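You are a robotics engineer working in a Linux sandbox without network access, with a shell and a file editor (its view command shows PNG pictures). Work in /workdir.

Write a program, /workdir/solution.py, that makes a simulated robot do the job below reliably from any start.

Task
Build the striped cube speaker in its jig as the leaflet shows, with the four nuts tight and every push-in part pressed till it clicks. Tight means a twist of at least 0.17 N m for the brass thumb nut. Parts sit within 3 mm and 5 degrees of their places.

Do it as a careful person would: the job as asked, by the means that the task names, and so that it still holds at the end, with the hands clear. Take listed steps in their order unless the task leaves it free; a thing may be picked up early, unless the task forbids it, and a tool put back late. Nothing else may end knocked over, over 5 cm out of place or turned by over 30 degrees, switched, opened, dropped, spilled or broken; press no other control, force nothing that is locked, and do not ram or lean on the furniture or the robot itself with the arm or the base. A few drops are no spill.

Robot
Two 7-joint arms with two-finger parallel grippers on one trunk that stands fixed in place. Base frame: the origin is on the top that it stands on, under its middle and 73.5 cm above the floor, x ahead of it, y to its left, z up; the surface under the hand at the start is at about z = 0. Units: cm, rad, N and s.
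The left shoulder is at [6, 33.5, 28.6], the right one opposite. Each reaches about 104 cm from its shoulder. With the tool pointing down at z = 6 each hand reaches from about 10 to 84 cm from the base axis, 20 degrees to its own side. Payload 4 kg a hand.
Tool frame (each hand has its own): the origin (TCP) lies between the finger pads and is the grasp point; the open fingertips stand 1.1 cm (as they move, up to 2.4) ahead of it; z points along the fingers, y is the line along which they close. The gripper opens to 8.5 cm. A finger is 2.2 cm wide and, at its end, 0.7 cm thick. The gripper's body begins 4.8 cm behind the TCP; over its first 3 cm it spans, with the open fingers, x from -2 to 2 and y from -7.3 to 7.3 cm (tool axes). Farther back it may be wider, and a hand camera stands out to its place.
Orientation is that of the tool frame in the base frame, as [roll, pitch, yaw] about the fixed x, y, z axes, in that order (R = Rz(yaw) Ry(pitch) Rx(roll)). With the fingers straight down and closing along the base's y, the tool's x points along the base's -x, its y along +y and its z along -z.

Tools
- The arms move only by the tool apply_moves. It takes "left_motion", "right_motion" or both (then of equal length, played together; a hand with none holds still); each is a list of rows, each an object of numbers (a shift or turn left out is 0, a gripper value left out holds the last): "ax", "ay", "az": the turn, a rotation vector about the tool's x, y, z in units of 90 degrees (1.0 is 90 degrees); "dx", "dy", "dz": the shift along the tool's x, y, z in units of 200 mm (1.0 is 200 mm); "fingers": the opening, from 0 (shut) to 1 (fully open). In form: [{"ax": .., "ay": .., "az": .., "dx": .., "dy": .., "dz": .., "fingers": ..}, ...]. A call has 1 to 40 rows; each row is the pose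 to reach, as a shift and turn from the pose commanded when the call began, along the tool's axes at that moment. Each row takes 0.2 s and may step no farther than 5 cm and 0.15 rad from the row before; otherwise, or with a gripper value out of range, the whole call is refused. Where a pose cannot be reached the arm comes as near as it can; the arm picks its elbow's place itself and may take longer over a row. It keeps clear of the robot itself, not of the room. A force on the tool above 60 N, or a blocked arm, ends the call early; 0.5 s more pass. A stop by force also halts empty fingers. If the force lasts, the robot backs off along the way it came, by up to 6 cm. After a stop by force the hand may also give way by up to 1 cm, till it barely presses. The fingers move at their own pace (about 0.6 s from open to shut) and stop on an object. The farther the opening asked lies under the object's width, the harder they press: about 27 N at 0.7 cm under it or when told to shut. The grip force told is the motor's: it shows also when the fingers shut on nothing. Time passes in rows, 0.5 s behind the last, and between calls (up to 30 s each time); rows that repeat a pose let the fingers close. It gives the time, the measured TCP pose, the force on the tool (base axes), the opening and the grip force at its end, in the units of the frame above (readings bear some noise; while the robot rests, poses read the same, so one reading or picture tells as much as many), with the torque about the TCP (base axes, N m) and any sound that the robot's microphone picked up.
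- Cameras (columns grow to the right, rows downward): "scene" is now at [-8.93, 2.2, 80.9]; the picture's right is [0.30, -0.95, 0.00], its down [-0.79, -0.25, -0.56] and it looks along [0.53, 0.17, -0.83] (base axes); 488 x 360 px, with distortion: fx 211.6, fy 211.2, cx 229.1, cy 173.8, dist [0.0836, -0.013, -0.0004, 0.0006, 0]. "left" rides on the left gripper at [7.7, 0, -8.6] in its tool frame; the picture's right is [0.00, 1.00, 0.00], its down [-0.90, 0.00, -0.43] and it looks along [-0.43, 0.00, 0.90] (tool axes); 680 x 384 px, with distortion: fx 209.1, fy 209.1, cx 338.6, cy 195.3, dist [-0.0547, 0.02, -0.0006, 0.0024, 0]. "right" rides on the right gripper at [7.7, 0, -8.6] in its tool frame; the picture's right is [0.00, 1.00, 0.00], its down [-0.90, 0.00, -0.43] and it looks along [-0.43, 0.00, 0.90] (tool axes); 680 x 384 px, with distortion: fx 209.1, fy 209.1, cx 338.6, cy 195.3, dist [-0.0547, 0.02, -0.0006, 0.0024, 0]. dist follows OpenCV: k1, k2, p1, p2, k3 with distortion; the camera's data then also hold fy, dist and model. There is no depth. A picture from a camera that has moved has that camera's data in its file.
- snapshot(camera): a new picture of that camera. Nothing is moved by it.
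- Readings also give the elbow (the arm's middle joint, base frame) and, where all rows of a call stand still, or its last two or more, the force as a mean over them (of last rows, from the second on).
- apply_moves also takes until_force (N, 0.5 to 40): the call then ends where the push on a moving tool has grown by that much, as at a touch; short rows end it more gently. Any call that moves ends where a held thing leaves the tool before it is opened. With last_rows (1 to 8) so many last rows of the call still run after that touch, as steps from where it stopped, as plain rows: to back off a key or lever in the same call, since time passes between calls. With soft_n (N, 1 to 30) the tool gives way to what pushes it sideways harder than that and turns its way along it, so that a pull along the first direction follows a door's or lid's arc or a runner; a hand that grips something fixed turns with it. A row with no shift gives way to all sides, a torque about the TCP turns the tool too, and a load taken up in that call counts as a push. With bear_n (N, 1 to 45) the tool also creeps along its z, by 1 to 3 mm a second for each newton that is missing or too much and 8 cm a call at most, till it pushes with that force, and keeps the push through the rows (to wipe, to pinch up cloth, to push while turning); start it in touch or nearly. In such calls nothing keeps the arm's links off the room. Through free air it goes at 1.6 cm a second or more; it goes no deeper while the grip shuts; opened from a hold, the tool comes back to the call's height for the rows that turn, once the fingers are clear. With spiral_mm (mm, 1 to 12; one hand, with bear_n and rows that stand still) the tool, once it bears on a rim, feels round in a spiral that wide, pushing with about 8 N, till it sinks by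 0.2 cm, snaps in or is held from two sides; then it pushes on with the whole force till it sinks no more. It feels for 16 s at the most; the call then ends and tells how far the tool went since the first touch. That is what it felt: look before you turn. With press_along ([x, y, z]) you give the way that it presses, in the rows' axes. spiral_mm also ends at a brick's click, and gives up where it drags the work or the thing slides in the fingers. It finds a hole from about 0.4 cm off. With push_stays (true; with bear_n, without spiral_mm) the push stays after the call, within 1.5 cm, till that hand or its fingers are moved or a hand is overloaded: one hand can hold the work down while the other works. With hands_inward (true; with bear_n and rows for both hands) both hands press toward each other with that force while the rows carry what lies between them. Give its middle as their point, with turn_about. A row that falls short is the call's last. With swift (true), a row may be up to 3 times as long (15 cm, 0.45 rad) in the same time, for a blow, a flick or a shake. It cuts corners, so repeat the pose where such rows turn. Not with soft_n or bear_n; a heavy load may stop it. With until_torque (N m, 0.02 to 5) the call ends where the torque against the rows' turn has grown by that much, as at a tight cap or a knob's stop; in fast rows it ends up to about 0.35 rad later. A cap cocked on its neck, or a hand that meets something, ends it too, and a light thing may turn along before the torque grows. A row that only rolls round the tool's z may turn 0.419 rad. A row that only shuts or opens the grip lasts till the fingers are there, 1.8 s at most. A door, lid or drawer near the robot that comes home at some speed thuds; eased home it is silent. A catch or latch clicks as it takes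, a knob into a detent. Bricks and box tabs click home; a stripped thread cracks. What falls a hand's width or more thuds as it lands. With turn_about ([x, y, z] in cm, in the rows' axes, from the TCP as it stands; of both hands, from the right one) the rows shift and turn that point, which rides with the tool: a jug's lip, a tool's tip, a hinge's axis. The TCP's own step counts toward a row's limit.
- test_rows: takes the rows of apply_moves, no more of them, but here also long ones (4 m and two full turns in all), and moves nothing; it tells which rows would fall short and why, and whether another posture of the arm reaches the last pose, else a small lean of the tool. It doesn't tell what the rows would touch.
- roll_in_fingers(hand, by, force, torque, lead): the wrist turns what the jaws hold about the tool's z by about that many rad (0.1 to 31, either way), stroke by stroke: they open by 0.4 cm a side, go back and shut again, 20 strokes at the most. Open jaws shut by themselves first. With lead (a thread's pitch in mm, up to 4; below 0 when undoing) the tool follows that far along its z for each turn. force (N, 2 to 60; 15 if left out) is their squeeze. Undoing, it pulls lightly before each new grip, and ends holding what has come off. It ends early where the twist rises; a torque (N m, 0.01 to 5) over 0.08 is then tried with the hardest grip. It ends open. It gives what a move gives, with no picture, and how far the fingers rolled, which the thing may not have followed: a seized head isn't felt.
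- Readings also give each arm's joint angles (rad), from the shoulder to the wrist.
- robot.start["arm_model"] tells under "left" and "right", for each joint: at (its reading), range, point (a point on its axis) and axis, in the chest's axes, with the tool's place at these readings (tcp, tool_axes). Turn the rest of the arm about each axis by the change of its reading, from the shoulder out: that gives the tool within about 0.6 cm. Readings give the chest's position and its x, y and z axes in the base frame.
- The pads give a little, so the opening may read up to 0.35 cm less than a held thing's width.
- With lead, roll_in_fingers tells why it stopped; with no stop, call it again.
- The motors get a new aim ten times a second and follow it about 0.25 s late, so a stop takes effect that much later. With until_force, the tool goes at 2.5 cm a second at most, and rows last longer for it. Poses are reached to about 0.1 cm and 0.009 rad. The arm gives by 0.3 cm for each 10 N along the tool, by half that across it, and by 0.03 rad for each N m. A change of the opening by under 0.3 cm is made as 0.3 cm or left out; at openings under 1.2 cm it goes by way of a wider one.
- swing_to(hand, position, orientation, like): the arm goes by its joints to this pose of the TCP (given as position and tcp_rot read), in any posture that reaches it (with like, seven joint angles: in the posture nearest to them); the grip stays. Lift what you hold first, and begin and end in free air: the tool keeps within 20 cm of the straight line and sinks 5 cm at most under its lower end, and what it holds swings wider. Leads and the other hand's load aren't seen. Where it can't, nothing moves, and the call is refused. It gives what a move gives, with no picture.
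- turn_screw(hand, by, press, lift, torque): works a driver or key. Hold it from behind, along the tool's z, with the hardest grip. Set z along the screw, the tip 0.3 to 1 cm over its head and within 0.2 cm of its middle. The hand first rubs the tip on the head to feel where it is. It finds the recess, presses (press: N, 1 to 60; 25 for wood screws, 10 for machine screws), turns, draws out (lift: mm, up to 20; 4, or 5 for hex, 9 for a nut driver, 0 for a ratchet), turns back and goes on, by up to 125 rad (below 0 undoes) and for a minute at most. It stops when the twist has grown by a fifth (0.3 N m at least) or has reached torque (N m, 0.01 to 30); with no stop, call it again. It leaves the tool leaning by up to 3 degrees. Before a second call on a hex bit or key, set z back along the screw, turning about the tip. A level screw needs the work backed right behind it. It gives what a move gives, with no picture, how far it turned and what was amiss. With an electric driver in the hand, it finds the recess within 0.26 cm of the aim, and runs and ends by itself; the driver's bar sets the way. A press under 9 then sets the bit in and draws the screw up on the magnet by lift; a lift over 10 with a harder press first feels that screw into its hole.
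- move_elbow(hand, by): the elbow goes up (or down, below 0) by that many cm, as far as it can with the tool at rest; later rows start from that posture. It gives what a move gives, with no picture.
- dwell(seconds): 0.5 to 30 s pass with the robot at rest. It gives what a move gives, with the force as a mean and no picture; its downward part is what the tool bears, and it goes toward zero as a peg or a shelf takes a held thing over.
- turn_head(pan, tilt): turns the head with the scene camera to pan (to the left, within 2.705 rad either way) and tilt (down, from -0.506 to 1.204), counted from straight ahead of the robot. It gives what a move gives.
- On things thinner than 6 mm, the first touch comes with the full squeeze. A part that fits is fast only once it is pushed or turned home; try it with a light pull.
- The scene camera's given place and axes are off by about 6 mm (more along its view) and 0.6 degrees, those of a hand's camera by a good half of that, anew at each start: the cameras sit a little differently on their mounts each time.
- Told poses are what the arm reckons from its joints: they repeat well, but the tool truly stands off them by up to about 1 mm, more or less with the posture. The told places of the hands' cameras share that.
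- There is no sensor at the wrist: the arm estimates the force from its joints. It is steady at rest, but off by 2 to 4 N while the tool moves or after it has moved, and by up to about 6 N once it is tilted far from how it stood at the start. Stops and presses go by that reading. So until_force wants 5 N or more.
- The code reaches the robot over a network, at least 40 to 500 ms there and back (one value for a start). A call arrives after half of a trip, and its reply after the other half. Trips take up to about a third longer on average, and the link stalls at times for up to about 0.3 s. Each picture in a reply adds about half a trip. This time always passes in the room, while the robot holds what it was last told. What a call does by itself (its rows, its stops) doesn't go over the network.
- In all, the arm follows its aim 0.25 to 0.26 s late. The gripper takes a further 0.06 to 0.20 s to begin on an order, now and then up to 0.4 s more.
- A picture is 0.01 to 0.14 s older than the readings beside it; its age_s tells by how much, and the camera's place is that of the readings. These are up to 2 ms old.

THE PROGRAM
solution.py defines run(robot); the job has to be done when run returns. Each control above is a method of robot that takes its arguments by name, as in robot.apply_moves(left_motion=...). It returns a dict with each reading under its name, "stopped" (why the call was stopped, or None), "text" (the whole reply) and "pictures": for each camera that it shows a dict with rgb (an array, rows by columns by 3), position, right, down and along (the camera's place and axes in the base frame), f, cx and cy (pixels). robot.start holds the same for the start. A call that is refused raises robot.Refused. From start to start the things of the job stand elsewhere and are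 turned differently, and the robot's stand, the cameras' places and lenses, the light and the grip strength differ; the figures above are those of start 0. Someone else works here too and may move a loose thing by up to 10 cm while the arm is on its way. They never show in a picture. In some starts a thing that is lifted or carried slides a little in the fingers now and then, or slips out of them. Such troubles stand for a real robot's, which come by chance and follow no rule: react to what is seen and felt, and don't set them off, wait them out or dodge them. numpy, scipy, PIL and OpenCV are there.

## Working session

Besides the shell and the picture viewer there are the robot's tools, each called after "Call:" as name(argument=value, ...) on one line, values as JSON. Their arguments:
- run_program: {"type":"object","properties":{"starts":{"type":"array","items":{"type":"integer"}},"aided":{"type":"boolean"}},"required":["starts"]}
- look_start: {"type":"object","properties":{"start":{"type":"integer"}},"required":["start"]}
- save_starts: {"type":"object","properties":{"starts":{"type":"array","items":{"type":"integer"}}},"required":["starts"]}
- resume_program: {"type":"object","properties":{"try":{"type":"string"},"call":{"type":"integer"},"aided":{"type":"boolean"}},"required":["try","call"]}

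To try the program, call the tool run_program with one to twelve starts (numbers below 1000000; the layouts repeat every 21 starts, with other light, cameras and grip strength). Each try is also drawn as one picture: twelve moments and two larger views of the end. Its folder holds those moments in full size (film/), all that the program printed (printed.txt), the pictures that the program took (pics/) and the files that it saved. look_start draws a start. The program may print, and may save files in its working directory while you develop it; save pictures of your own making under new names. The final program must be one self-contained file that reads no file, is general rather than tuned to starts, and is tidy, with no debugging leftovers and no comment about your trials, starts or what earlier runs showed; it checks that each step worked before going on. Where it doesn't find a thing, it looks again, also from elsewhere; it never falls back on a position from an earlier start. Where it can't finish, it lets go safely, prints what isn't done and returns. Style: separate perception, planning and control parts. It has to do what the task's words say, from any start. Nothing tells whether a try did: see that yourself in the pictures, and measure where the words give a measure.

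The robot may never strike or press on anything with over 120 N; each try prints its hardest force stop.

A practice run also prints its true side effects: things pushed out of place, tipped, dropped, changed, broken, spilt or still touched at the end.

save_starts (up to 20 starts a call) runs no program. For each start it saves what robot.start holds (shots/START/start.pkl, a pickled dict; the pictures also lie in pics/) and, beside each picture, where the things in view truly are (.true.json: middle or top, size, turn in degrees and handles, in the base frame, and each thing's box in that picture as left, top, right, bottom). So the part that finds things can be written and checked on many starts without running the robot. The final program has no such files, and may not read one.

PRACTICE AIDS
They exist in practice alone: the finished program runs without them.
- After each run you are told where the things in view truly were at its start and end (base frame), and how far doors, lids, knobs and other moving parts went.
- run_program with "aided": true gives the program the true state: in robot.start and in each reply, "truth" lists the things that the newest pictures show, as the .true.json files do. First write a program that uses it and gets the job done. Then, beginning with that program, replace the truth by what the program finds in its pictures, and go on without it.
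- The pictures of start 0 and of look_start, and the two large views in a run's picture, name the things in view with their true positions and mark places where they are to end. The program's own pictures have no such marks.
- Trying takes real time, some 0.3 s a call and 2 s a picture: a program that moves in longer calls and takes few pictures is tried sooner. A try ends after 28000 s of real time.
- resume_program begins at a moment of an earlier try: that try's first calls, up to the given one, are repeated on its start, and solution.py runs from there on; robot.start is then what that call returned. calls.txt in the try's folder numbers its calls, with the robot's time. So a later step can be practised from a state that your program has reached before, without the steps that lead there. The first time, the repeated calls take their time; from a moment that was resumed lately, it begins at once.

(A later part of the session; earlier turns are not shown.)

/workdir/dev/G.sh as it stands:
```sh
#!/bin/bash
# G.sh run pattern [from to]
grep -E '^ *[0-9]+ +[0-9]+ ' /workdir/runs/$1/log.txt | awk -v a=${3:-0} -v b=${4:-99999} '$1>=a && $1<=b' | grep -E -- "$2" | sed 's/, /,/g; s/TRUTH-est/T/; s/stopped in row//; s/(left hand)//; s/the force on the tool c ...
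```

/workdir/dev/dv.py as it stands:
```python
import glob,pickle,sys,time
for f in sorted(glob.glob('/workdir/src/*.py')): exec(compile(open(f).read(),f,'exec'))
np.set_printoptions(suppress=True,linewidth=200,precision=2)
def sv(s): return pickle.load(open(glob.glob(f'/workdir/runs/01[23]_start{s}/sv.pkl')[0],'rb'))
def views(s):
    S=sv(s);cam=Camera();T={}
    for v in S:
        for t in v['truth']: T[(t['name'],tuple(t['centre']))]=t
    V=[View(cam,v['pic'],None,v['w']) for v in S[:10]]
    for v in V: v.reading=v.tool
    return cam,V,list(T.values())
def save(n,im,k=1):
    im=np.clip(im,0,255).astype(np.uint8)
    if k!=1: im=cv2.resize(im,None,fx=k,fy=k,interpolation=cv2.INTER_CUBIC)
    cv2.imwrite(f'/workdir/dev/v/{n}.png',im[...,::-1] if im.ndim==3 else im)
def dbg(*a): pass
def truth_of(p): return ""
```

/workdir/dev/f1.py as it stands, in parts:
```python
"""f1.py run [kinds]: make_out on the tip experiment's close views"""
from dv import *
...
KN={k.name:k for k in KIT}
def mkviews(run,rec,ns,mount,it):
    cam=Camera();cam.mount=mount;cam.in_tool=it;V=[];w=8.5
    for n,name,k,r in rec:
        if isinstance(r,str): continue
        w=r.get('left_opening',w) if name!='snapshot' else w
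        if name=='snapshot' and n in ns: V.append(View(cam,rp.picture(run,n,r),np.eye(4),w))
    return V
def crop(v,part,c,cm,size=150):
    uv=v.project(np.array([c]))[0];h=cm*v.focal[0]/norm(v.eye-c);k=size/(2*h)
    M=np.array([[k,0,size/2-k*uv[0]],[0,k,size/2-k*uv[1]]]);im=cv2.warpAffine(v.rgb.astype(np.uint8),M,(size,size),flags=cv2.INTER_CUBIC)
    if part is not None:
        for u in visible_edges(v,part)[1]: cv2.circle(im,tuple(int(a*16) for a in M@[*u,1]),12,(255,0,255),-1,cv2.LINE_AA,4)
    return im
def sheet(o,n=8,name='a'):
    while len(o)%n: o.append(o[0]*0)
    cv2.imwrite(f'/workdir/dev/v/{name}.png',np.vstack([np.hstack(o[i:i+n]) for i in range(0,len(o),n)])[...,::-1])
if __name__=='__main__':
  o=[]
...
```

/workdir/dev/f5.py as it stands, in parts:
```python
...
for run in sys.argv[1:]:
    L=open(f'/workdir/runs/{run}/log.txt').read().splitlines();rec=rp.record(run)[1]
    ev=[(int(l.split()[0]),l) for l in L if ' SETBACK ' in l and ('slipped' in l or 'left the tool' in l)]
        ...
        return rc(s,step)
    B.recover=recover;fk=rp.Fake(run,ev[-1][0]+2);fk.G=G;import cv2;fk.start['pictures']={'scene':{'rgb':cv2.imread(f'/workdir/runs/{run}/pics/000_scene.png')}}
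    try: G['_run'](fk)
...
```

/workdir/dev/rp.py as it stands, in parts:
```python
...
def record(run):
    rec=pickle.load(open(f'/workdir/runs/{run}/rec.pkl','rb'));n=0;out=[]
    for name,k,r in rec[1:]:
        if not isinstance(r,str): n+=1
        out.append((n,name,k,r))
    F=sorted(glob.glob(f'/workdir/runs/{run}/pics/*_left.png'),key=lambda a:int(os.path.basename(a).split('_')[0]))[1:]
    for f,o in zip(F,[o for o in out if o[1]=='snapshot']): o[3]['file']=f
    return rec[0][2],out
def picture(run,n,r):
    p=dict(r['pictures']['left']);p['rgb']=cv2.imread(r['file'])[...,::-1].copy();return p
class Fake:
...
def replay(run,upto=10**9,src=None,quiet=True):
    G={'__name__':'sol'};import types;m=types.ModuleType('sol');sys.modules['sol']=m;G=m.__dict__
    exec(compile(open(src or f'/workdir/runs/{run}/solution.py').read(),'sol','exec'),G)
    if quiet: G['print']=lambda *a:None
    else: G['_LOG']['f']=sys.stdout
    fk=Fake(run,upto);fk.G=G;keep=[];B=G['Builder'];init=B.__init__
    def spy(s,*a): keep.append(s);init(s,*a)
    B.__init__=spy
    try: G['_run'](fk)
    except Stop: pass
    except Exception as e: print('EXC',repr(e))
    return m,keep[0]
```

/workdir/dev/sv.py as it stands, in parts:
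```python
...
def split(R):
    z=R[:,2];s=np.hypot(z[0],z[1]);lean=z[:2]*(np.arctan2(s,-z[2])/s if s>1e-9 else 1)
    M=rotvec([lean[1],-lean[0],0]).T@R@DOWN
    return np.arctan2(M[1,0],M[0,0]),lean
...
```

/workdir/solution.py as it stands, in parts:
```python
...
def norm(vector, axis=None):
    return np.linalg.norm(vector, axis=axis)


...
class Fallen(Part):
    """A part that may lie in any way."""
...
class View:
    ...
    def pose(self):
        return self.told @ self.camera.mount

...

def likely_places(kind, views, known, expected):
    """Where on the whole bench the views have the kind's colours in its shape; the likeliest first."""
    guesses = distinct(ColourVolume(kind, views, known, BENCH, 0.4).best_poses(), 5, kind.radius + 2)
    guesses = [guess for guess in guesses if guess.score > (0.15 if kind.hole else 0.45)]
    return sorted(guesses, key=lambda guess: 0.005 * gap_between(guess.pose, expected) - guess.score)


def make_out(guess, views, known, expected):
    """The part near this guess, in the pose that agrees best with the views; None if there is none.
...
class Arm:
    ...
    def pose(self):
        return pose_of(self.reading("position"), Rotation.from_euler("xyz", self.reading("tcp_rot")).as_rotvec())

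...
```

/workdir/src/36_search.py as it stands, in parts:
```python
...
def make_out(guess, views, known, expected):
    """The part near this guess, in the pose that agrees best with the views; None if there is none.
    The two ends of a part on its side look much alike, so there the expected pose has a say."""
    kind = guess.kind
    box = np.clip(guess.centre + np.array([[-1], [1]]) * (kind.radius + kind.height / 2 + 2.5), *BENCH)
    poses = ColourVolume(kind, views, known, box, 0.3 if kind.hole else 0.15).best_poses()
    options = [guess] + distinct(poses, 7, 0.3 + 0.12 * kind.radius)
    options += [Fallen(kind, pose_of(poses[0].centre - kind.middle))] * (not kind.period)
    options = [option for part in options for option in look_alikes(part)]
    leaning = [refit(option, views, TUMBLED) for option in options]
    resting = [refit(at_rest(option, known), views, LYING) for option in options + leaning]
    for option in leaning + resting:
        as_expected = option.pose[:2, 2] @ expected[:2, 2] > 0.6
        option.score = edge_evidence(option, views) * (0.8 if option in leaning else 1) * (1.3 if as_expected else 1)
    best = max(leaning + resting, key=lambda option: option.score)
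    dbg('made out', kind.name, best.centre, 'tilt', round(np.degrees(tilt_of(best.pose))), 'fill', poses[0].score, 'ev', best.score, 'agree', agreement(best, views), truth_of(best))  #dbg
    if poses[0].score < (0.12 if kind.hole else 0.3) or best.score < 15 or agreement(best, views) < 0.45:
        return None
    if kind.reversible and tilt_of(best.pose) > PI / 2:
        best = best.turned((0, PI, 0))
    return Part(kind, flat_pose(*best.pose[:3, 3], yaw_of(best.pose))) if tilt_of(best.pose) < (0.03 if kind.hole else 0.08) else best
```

```bash
cd /workdir/dev; for s in 7; do echo == $s; W=140 ./G.sh 021_start$s 'LANDED|made out|staging|SETBACK|FAILED|UNWOUND|Error' | sed 's/ jig .*//; s/ v \[.*//; s/made out//' | grep -v 'it slipped'; done; W=170 ./G.sh 021_start5 'inspect|press|gone|^ 1(7[7-9]|8[0-2]) ' 45 182
```

```text
== 7
 48 125 LANDED amplifier [54.41,11.98,14.4] [([49.4,11.9,1.4],'tilt',45)]
 62 160  amplifier [49.6,11.88,1.1] tilt 0 fill 0.536 ev 65.543 agree 0.652 T [-0.2,0.02,0.3] yaw 177.0 tilt 45
 71 183 SETBACK amplifier the fingers didn't close on it
 88 222  amplifier [49.65,11.69,1.15] tilt 168 fill 0.484 ev 33.522 agree 0.529 T [0.05,0.11,-0.15] yaw 1.0 tilt 90
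 88 222 staging amplifier [49.87,11.68,2.23] 168 -> [59.51,33.88,1.77] 112 0.652
 141 357  amplifier [60.73,4.21,1.0] tilt 90 fill 0.186 ev 1.832 agree 0.479 T [-1.33,29.39,0.1] yaw 61.0 tilt 180
 151 386  amplifier [27.81,10.54,17.64] tilt 129 fill 0.177 ev -14.648 agree 0.379 T [31.59,23.06,-16.54] yaw 61.0 tilt 180
 162 419  amplifier [87.73,5.32,9.52] tilt 29 fill 0.284 ev -16.006 agree 0.400 T [-28.33,28.28,-8.42] yaw 61.0 tilt 180
 172 450  amplifier [96.55,3.29,6.98] tilt 132 fill 0.276 ev -6.443 agree 0.402 T [-37.15,30.31,-5.88] yaw 61.0 tilt 180
 172 450 SETBACK amplifier it wasn't found
 213 560  amplifier [45.2,9.73,2.71] tilt 0 fill 0.224 ev -0.227 agree 0.448 T [14.2,23.87,-1.61] yaw 61.0 tilt 180
 223 591  amplifier [73.35,3.28,8.83] tilt 97 fill 0.300 ev -9.628 agree 0.393 T [-13.95,30.32,-7.73] yaw 61.0 tilt 180
 233 620  amplifier [57.33,2.99,17.81] tilt 163 fill 0.270 ev 4.875 agree 0.467 T [2.07,30.61,-16.71] yaw 61.0 tilt 180
 243 649  amplifier [14.33,37.41,12.51] tilt 85 fill 0.388 ev -27.236 agree 0.345 T [45.07,-3.81,-11.41] yaw 61.0 tilt 180
 243 649 SETBACK amplifier it wasn't found
 243 649 FAILED amplifier it wasn't found
 263 693 LANDED battery [49.33,17.75,14.4] [([48.3,13.5,0.9],'tilt',90)]
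 272 715  battery [48.33,13.5,0.87] tilt 90 fill 0.909 ev 194.265 agree 0.763 T [-0.03,-0.0,0.03] yaw -159.0 tilt 90
 272 715 staging battery [49.35,13.91,0.87] 90 -> [59.0,34.1,0.87] 90 0.649
 302 782  battery [59.29,33.01,3.1] tilt 91 fill 0.848 ev 145.407 agree 0.710 T [0.01,-0.01,0.0] yaw -133.0 tilt 90
 302 782 staging battery [59.32,34.11,3.12] 91 -> [55.19,33.11,0.14] 11 0.686
 317 818 SETBACK battery a move ended 11.0 cm short; out of reach
 321 824 SETBACK battery a move ended 8.6 cm short; out of reach
 325 828 SETBACK battery a move ended 7.7 cm short; out of reach
 325 828 FAILED battery a move ended 7.7 cm short; out of reach
 344 860 LANDED felt damper [46.26,19.99,6.97] [([44.5,19.1,2.1],'tilt',65)]
 352 880  felt damper [44.53,19.11,2.17] tilt 65 fill 0.814 ev 122.847 agree 0.874 T [-0.03,-0.01,-0.07] yaw -174.0 tilt 65
 352 880 staging felt damper [43.74,20.75,1.34] 65 -> [50.39,31.0,0.27] 11 0.699
 368 920 SETBACK felt damper a move ended 8.2 cm short; out of reach
 372 925 SETBACK felt damper a move ended 7.9 cm short; out of reach
 372 925 FAILED felt damper a move ended 7.9 cm short; out of reach
 390 954 LANDED port tube [57.02,9.38,14.4] [([48.7,7.1,1.7],'tilt',110)]
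 403 987  port tube [48.77,7.05,1.73] tilt 69 fill 0.823 ev 111.470 agree 0.754 T [-0.07,0.05,-0.03] yaw -57.0 tilt 110
 403 987 staging port tube [46.58,7.55,0.87] 69 -> [54.8,32.92,1.0] 90 0.732
 414 1011 SETBACK port tube a move ended 0.6 cm short; out of reach
 435 1058  port tube [48.84,7.13,1.78] tilt 70 fill 0.826 ev 148.027 agree 0.778 T [-0.04,0.07,-0.08] yaw -58.0 tilt 110
 435 1058 staging port tube [46.69,7.8,0.95] 70 -> [54.8,32.92,1.0] 90 0.732
 446 1083 SETBACK port tube a move ended 0.5 cm short; out of reach
 467 1130  port tube [48.86,7.01,1.8] tilt 70 fill 0.831 ev 152.332 agree 0.778 T [-0.06,-0.01,-0.1] yaw -59.0 tilt 110
 467 1130 staging port tube [46.75,7.82,0.98] 70 -> [54.8,32.92,0.99] 90 0.732
 495 1193  port tube [56.53,34.38,1.0] tilt 90 fill 0.927 ev 177.201 agree 0.798 T [-0.53,0.52,0.8] yaw -77.0 tilt 68
 495 1193 staging port tube [57.47,36.59,1.0] 90 -> [56.0,37.4,1.0] 90 0.760
 500 1206 SETBACK port tube the fingers met something on their way down
 500 1206 FAILED port tube the fingers met something on their way down
 518 1234 LANDED birch ring [71.36,10.76,13.49] [([73.8,10.8,1.0],'tilt',0),([91.9,27.7,1.0],'tilt',0)]
 526 1253  birch ring [71.13,11.13,0.96] tilt 0 fill 0.717 ev 773.913 agree 0.898 T [2.67,-0.33,0.04] yaw -175.0 tilt 0
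 563 1323 LANDED walnut ring [58.13,12.62,15.2] [([74.2,26.5,1.0],'tilt',0),([93.5,10.9,1.0],'tilt',0)]
 577 1357  walnut ring [61.86,15.38,3.86] tilt 20 fill 0.462 ev 417.972 agree 0.889 T [12.34,11.12,-2.86] yaw 178.0 tilt 0
 577 1357 staging walnut ring [61.59,15.19,2.97] 20 -> [37.64,25.0,2.3] 23 0.723
 603 1414  walnut ring [37.07,24.88,0.95] tilt 0 fill 0.771 ev 539.375 agree 0.925 T [37.13,1.62,0.05] yaw 178.0 tilt 0
 626 1464 staging birch ring [91.93,27.65,-0.0] 0 -> [82.0,27.5,0.0] 0 2.501
 657 1521 LANDED birch ring [62.8,14.23,15.3] [([73.8,10.8,1.0],'tilt',0),([91.9,27.7,1.0],'tilt',0)]
 665 1540  birch ring [68.58,14.71,3.79] tilt 29 fill 0.565 ev 646.768 agree 0.943 T [5.22,-3.91,-2.79] yaw -175.0 tilt 0
 665 1540 staging birch ring [68.13,14.61,2.96] 29 -> [37.64,25.0,2.3] 23 0.723
 691 1596  birch ring [37.2,24.97,0.95] tilt 0 fill 0.722 ev 836.720 agree 0.957 T [36.6,-14.17,0.05] yaw -175.0 tilt 0
 713 1643 staging walnut ring [93.59,10.94,-0.0] 0 -> [80.0,14.0,0.0] 0 2.303
 744 1700 LANDED walnut ring [58.17,12.06,15.23] [([74.2,26.5,1.0],'tilt',0),([93.5,10.9,1.0],'tilt',0)]
 758 1733  walnut ring [76.05,7.21,1.12] tilt 1 fill 0.348 ev 410.688 agree 0.918 T [17.45,3.69,-0.12] yaw 180.0 tilt 0
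 795 1805 LANDED driver board [42.41,10.37,3.84] [([40.0,10.7,0.8],'tilt',0)]
 803 1825  driver board [40.96,10.52,0.81] tilt 180 fill 0.734 ev 766.328 agree 0.898 T [-0.96,0.18,-0.01] yaw -178.0 tilt 0
 841 1898 LANDED cone driver [57.04,12.11,11.6] [([63.4,24.1,1.8],'tilt',0)]
 865 1944 LANDED front plate [35.73,7.62,10.74] [([20.8,10.7,1.0],'tilt',0)]
 873 1964  front plate [36.09,7.63,0.6] tilt 0 fill 0.730 ev 640.667 agree 0.930 T [-15.29,3.07,-0.0] yaw -171.0 tilt 0
 49 111 inspect amplifier [0.1,-0.06,-0.12] 0.000 agree 0.432 0.723 T [0.6,-0.44,0.72] yaw 152.0 tilt 0
 52 116 press 15 0.495 ['','']
 53 118 press 25 0.485 ['','','']
 54 120 press 35 0.475 ['','','','']
 55 122 press 45 0.465 ['','','','','']
 63 135 inspect amplifier [0.05,0.01,-0.06] 0.000 agree 0.409 0.569 T [0.73,-0.61,0.66] yaw 152.0 tilt 0
 67 144 inspect amplifier [0.09,0.07,0.07] 0.000 agree 0.511 0.537 T [0.65,-0.67,0.52] yaw 152.0 tilt 0
 73 156 inspect amplifier [0.04,-0.04,-0.18] 0.000 agree 0.466 0.629 T [0.68,-0.53,0.78] yaw 152.0 tilt 0
 76 161 press 15 0.485 ['','']
 77 163 press 25 0.475 ['','','']
 78 164 press 35 0.475 ['','','','']
 79 166 press 45 0.465 ['','','','','']
 87 180 inspect amplifier [0.14,-0.06,-0.24] 0.000 agree 0.511 0.589 T [0.79,-0.53,0.84] yaw 152.0 tilt 0
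 91 189 inspect amplifier [0.07,-0.03,0.13] 0.000 agree 0.534 0.512 T [0.86,-0.54,0.47] yaw 152.0 tilt 0
 97 201 inspect amplifier [0.1,0.04,-0.06] 0.000 agree 0.500 0.528 T [0.83,-0.61,0.66] yaw 152.0 tilt 0
 100 206 press 15 0.495 ['','']
 101 208 press 25 0.485 ['','','']
 102 210 press 35 0.475 ['','','','']
 103 211 press 45 0.465 ['','','','','']
 111 225 inspect amplifier [0.16,0.0,-0.02] 0.000 agree 0.534 0.469 T [0.88,-0.68,0.62] yaw 151.0 tilt 0
 115 235 inspect amplifier [0.08,-0.01,-0.0] 0.000 agree 0.489 0.405 T [0.96,-0.65,0.6] yaw 151.0 tilt 0
 136 264 inspect battery [-0.01,0.01,-0.24] 0.000 agree 0.710 0.000 T [-0.15,7.25,0.24] yaw -148.0 tilt 29
 154 306 gone [('battery',[59.5,18.7])] 0.232 0.178
 177 338 MOVED battery pack [31.2,22.9,9.6] [-13.6,0.7,7.0] tilt 64
 177 338 # apply 19 [31.87,23.26,11.07] w 5.510 F [-2.7,-2.1,-1.1] T -0.040 
 179 340 MOVED battery pack [31.1,22.9,7.6] [-0.1,0.0,-2.0] tilt 64
 179 340 # apply 2 [31.87,23.24,9.1] w 5.510 F [-1.5,-1.0,-0.8] T 0.030 
 180 341 MOVED battery pack [31.2,22.8,5.3] [0.1,-0.1,-2.3] tilt 65
 180 341 # apply 10 until_f=6.0 [31.97,23.22,6.81] w 5.510 F [-1.8,-1.5,-0.5] T -0.040 7 : FORCE
 180 341 SETBACK felt damper the fingers met something on their way down
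 181 342 MOVED battery pack [31.4,23.0,4.9] [0.2,0.2,-0.4] tilt 90
 181 342 # apply 1 [31.97,23.22,6.93] w 6.560 F [-0.4,-1.5,-1.5] T -0.080 
 182 344 # apply 4 [31.95,23.24,9.37] w 6.560 F [-2.5,-2.6,-1.1] T -0.160 
```

```bash
cd /workdir/dev; Q=1 W=190 ./G.sh 021_start7 '#' 302 320 | sed 's/ F \[[^]]*\] T [-0-9.]*//'; echo;  Q=1 W=190 ./G.sh 021_start7 '#' 352 368 | sed 's/ F \[[^]]*\] T [-0-9.]*//'; echo; Q=1 W=190 ./G.sh 021_start7 '#' 404 415 | sed 's/ F \[[^]]*\] T [-0-9.]*//'
```

```text
 303 787 # move_ by=30 [59.29,26.17,12.19] w 8.470 q [-0.06,0.74,-0.32,1.44,0.25,1.0,1.24] 
 304 792 # apply 21 [59.78,27.97,12.22] w 6.000 q [0.5,0.8,0.38,1.38,0.12,1.07,-0.66] 
 305 796 # apply 17 [59.11,28.22,10.42] w 6.000 q [0.8,0.99,0.78,1.38,-0.04,1.09,-1.77] 
 307 798 # apply 3 [59.22,30.24,7.58] w 6.000 q [0.76,1.02,0.76,1.42,-0.06,1.01,-1.76] 
 308 801 # apply 7 until_f=6.0 [59.28,31.93,5.14] w 6.000 q [0.74,1.06,0.76,1.44,-0.06,0.94,-1.76] 
 309 802 # apply 1 [59.23,32.01,5.19] w 5.040 q [0.74,1.06,0.76,1.45,-0.06,0.94,-1.76] 
 311 804 # apply 3 [59.22,32.02,6.65] w 5.040 q [0.74,1.03,0.76,1.44,-0.05,0.96,-1.75] 
 312 807 # move_ by=30 [59.3,31.98,6.64] w 5.040 q [0.35,0.92,0.03,1.42,0.63,1.09,-2.26] 
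 313 812 # apply 21 [56.6,33.83,3.74] w 5.040 q [-0.3,1.42,-0.56,0.56,0.19,1.92,-0.55] 
 314 814 # apply 3 until_f=6.0 [56.67,33.82,2.73] w 5.040 q [-0.29,1.44,-0.56,0.55,0.19,1.92,-0.54] 
 315 815 # apply 1 [56.56,33.82,2.49] w 6.080 q [-0.29,1.44,-0.56,0.56,0.19,1.91,-0.54] 
 316 817 # apply 5 [58.28,34.85,4.52] w 6.080 q [-0.24,1.46,-0.39,0.36,0.06,2.05,-0.47] 
 317 818 # apply 16 [58.4,34.85,9.64] w 6.080 q [-0.26,1.36,-0.45,0.44,0.09,2.05,-0.52] 
 318 820 # apply 4 [58.55,35.12,10.1] w 6.080 q [-0.25,1.34,-0.38,0.44,0.03,2.05,-0.49] 
 319 821 # apply 4 [58.75,35.27,10.44] w 6.080 q [-0.26,1.34,-0.38,0.44,0.02,2.05,-0.5] 
 320 822 # apply 3 [58.93,35.31,10.61] w 6.080 q [-0.25,1.34,-0.34,0.42,-0.0,2.06,-0.49] 

 353 886 # move_ by=30 [44.25,13.18,11.34] w 8.520 q [0.37,0.54,-0.15,1.84,0.11,0.77,0.98] 
 354 891 # apply 21 [45.11,15.74,14.37] w 3.760 q [0.61,0.54,0.29,1.72,-0.17,1.01,-0.38] 
 355 896 # apply 21 [45.95,18.93,12.29] w 3.760 q [0.82,0.73,0.77,1.65,-0.45,1.19,-1.85] 
 356 897 # apply 2 [45.97,18.89,10.27] w 3.760 q [0.81,0.76,0.75,1.67,-0.48,1.14,-1.83] 
 358 899 # apply 2 [45.49,19.14,8.27] w 3.760 q [0.8,0.78,0.73,1.71,-0.5,1.09,-1.81] 
 359 902 # apply 11 until_f=6.0 [44.64,19.58,3.8] w 3.760 q [0.78,0.84,0.69,1.77,-0.56,0.97,-1.77] 
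 360 904 # apply 1 [44.66,19.5,3.83] w 2.480 q [0.78,0.84,0.69,1.77,-0.56,0.98,-1.78] 1 : the held thing left the tool
 362 906 # apply 3 [44.63,19.5,5.33] w 2.330 q [0.78,0.82,0.7,1.76,-0.54,1.0,-1.79] 
 363 909 # move_ by=30 [44.71,19.48,5.39] w 2.230 q [0.56,0.74,0.32,1.75,-0.23,0.92,-2.07] 
 364 914 # apply 21 [51.23,30.18,6.85] w 2.210 q [-0.02,1.19,-0.18,0.89,0.1,1.82,-0.21] 
 365 916 # apply 5 [51.6,31.02,4.2] w 2.210 q [-0.04,1.27,-0.19,0.81,0.12,1.85,-0.11] 
 366 917 # apply 1 [51.61,31.02,4.2] w 3.720 q [-0.04,1.27,-0.19,0.81,0.12,1.85,-0.11] 
 367 919 # apply 4 [53.34,31.0,5.97] w 3.720 q [-0.02,1.3,-0.18,0.69,0.12,1.95,-0.1] 
 368 920 # apply 15 [53.47,31.07,13.01] w 3.720 q [-0.01,1.2,-0.13,0.67,0.07,2.05,-0.09] 

 404 994 # apply 18 [47.54,8.49,10.16] w 3.040 q [0.34,0.56,-0.21,1.88,0.08,0.51,-0.3] 
 406 996 # apply 2 [47.94,8.06,8.32] w 3.040 q [0.33,0.61,-0.21,1.88,0.07,0.47,-0.29] 
 407 998 # apply 11 until_f=6.0 [48.47,7.38,3.83] w 3.040 q [0.38,0.71,-0.16,1.88,0.09,0.36,-0.32] 
 408 1000 # apply 1 [48.46,7.39,3.87] w 1.920 q [0.38,0.71,-0.16,1.88,0.09,0.36,-0.32] 
 410 1002 # apply 3 [48.49,7.36,5.39] w 1.920 q [0.38,0.68,-0.17,1.87,0.09,0.4,-0.32] 
 411 1007 # apply 21 [56.21,35.46,17.32] w 1.920 q [-0.07,0.66,0.13,1.39,-0.24,1.24,-0.78] 
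 412 1009 # apply 5 [56.4,35.6,5.12] w 1.880 q [-0.1,0.83,0.08,1.5,-0.26,0.96,-0.71] 
 413 1010 # apply 2 [56.5,35.62,5.0] w 1.880 q [-0.1,0.83,0.08,1.5,-0.26,0.95,-0.72] 
 414 1011 # apply 2 [56.6,35.59,4.78] w 1.880 q [-0.1,0.83,0.08,1.5,-0.26,0.94,-0.72] 
 415 1013 # apply 3 [56.07,35.13,4.87] w 1.880 q [-0.09,0.83,0.08,1.51,-0.26,0.95,-0.73] 
```

```bash
cd /workdir/dev; cat > f8.py <<'E'
"""f8.py run...: caches every make_out / likely_places call of a run (pictures, known parts, truth)"""
import rp,pickle,sys,types,numpy as np,cv2
for run in sys.argv[1:]:
    out=[];L=open(f'/workdir/runs/{run}/log.txt').read().splitlines();ev=[int(l.split()[0]) for l in L if 'made out' in l or "wasn't found" in l]
    if not ev: continue
    mod=types.ModuleType('sol');sys.modules['sol']=mod;G=mod.__dict__
    exec(compile(open(f'/workdir/runs/{run}/solution.py').read(),'sol','exec'),G);G['print']=lambda *a:None
    V=G['View'];vi=V.__init__
    def init(s,*a): vi(s,*a);s.n=G['_LOG']['n'];s.truth=G['_LOG']['truth']
    V.__init__=init
    def spy(name):
        f=G[name]
        def g(a,views,known,expected,*r):
            k=getattr(a,'kind',a);nm=G['_NM'].get(k.name,k.name)
            out.append(dict(what=name,run=run,n=G['_LOG']['n'],kind=k.name,guess=getattr(a,'pose',None),ns=[v.n for v in views],known=[(p.kind.name,p.pose.copy(),type(p).__name__) for p in known],mount=views[0].camera.mount,it=views[0].camera.in_tool,T=[t for t in views[-1].truth if t['name']==nm],lost=expected))
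            return f(a,views,known,expected,*r)
        G[name]=g
    spy('make_out');spy('likely_places');fk=rp.Fake(run,ev[-1]+1);fk.G=G;fk.start['pictures']={'scene':{'rgb':cv2.imread(f'/workdir/runs/{run}/pics/000_scene.png')[...,::-1]}}
    try: G['_run'](fk)
    except rp.Stop: pass
    except Exception as e: print('EXC',repr(e))
    pickle.dump(out,open(f'mo_{run}.pkl','wb'));print(run,len(out),fk.i,flush=True)
E
(python f8.py 021_start7 & python f8.py 021_start1 021_start5; wait); cat > f9.py <<'E'
"""f9.py kinds [run:n ...]: make_out again on cached cases"""
from f1 import *
C=[c for f in sorted(glob.glob('mo_*.pkl')) for c in pickle.load(open(f,'rb'))];RC={}
def load(c):
    if c['run'] not in RC: RC[c['run']]=rp.record(c['run'])[1]
    return mkviews(c['run'],RC[c['run']],c['ns'],c['mount'],c['it']),[(Fallen if t=='Fallen' else Part)(KN[a],p) for a,p,t in c['known']],KN[c['kind']]
def tag(c): return c['run'][1:].replace('_start','s')+':'+str(c['n'])
if __name__=='__main__':
  o=[];last={}
  def dbg(*a): last['a']=a
  for c in C:
    if c['what']!='make_out' or not any(c['kind'].startswith(a) or a==tag(c) for a in sys.argv[1:]): continue
    V,K,k=load(c);b=make_out(Fallen(k,c['guess']),V,K,c['lost']);a=last['a'];T=min(c['T'],key=lambda t:norm(a[2]-t['centre']),default=None)
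    print(tag(c),k.name[:6],'OK ' if b else 'no ',f'tilt {a[4]} fill {a[6]:.2f} ev {a[8]:.0f} agr {a[10]:.2f}',T and ((a[2]-T['centre']).round(1),T['tilt']),flush=True)
    if b: o+=[crop(v,b if len(o)%8<4 or 1 else None,b.centre,k.radius+k.height/4+1) for v in (V*4)[:4]]+[crop(v,None,b.centre,k.radius+k.height/4+1) for v in (V*4)[:4]]
  if o: sheet(o)
E
python f9.py ampl
```

```text
021_start1 24 599
021_start7 46 874
021_start5 26 510Traceback (most recent call last):
  File "/workdir/dev/f9.py", line 13, in <module>
    V,K,k=load(c);b=make_out(Fallen(k,c['guess']),V,K,c['lost']);a=last['a'];T=min(c['T'],key=lambda t:norm(a[2]-t['centre']),default=None)
                                                                   ~~~~^^^^^
KeyError: 'a'
```

View /workdir/dev/v/a.png

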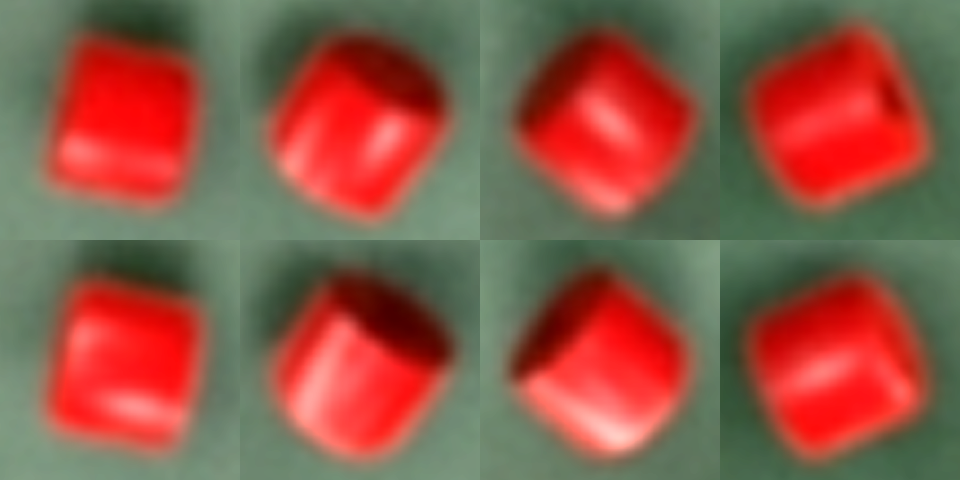

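```bash
cd /workdir && wc -l src/* && ls dev
```

```text
    11 src/00_head.py
    79 src/10_geometry.py
    34 src/15_hand.py
   290 src/20_parts.py
    29 src/25_steps.py
   107 src/30_view.py
   113 src/32_detect.py
   134 src/34_fit.py
   135 src/36_search.py
   130 src/40_scene.py
   136 src/50_reach.py
   129 src/52_grasp.py
   167 src/54_righting.py
    40 src/56_looking.py
   147 src/60_arm.py
   206 src/70_hand.py
   238 src/80_job.py
  2125 total
G.sh
L.sh
ba.py
ba1.pkl
ba1.py
cam.py
cases_018_start0.pkl
cases_018_start10.pkl
col.py
det0.pkl
det1.pkl
det10.pkl
det11.pkl
det12.pkl
det13.pkl
det14.pkl
det15.pkl
det16.pkl
det17.pkl
det18.pkl
det19.pkl
det2.pkl
det3.pkl
det4.pkl
det5.pkl
det6.pkl
det7.pkl
det8.pkl
det9.pkl
dv.py
e1.py
e10.py
e2.py
e3.py
e4.py
e5.py
e6.py
e7.py
e8.py
e9.py
e_cfg.py
e_drop.py
e_tip.py
ebase.py
f1.py
f2.py
f3.py
f4.py
f5.py
f6.py
f7.py
f8.py
f9.py
hooks.py
m1.py
m2.py
m3.py
m4.py
mo_021_start1.pkl
mo_021_start5.pkl
mo_021_start7.pkl
mont.py
o1.txt
o2.txt
p1.py
p2.py
p3.py
p4.py
p5.py
p6.py
pp.py
q1.py
q2.py
q3.py
q4.py
q5.py
q6.py
q7.py
q8.py
q9.py
r1.py
r2.py
rp.py
s1.py
s2.py
s3.py
src_016
src_017
src_ctx5
sv.py
t1.py
t10.py
t2.py
t3.py
t4.py
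t5.py
t6.py
t7.py
t8.py
t9.py
tab.py
v
x.pkl
x.py
xlib.py
```

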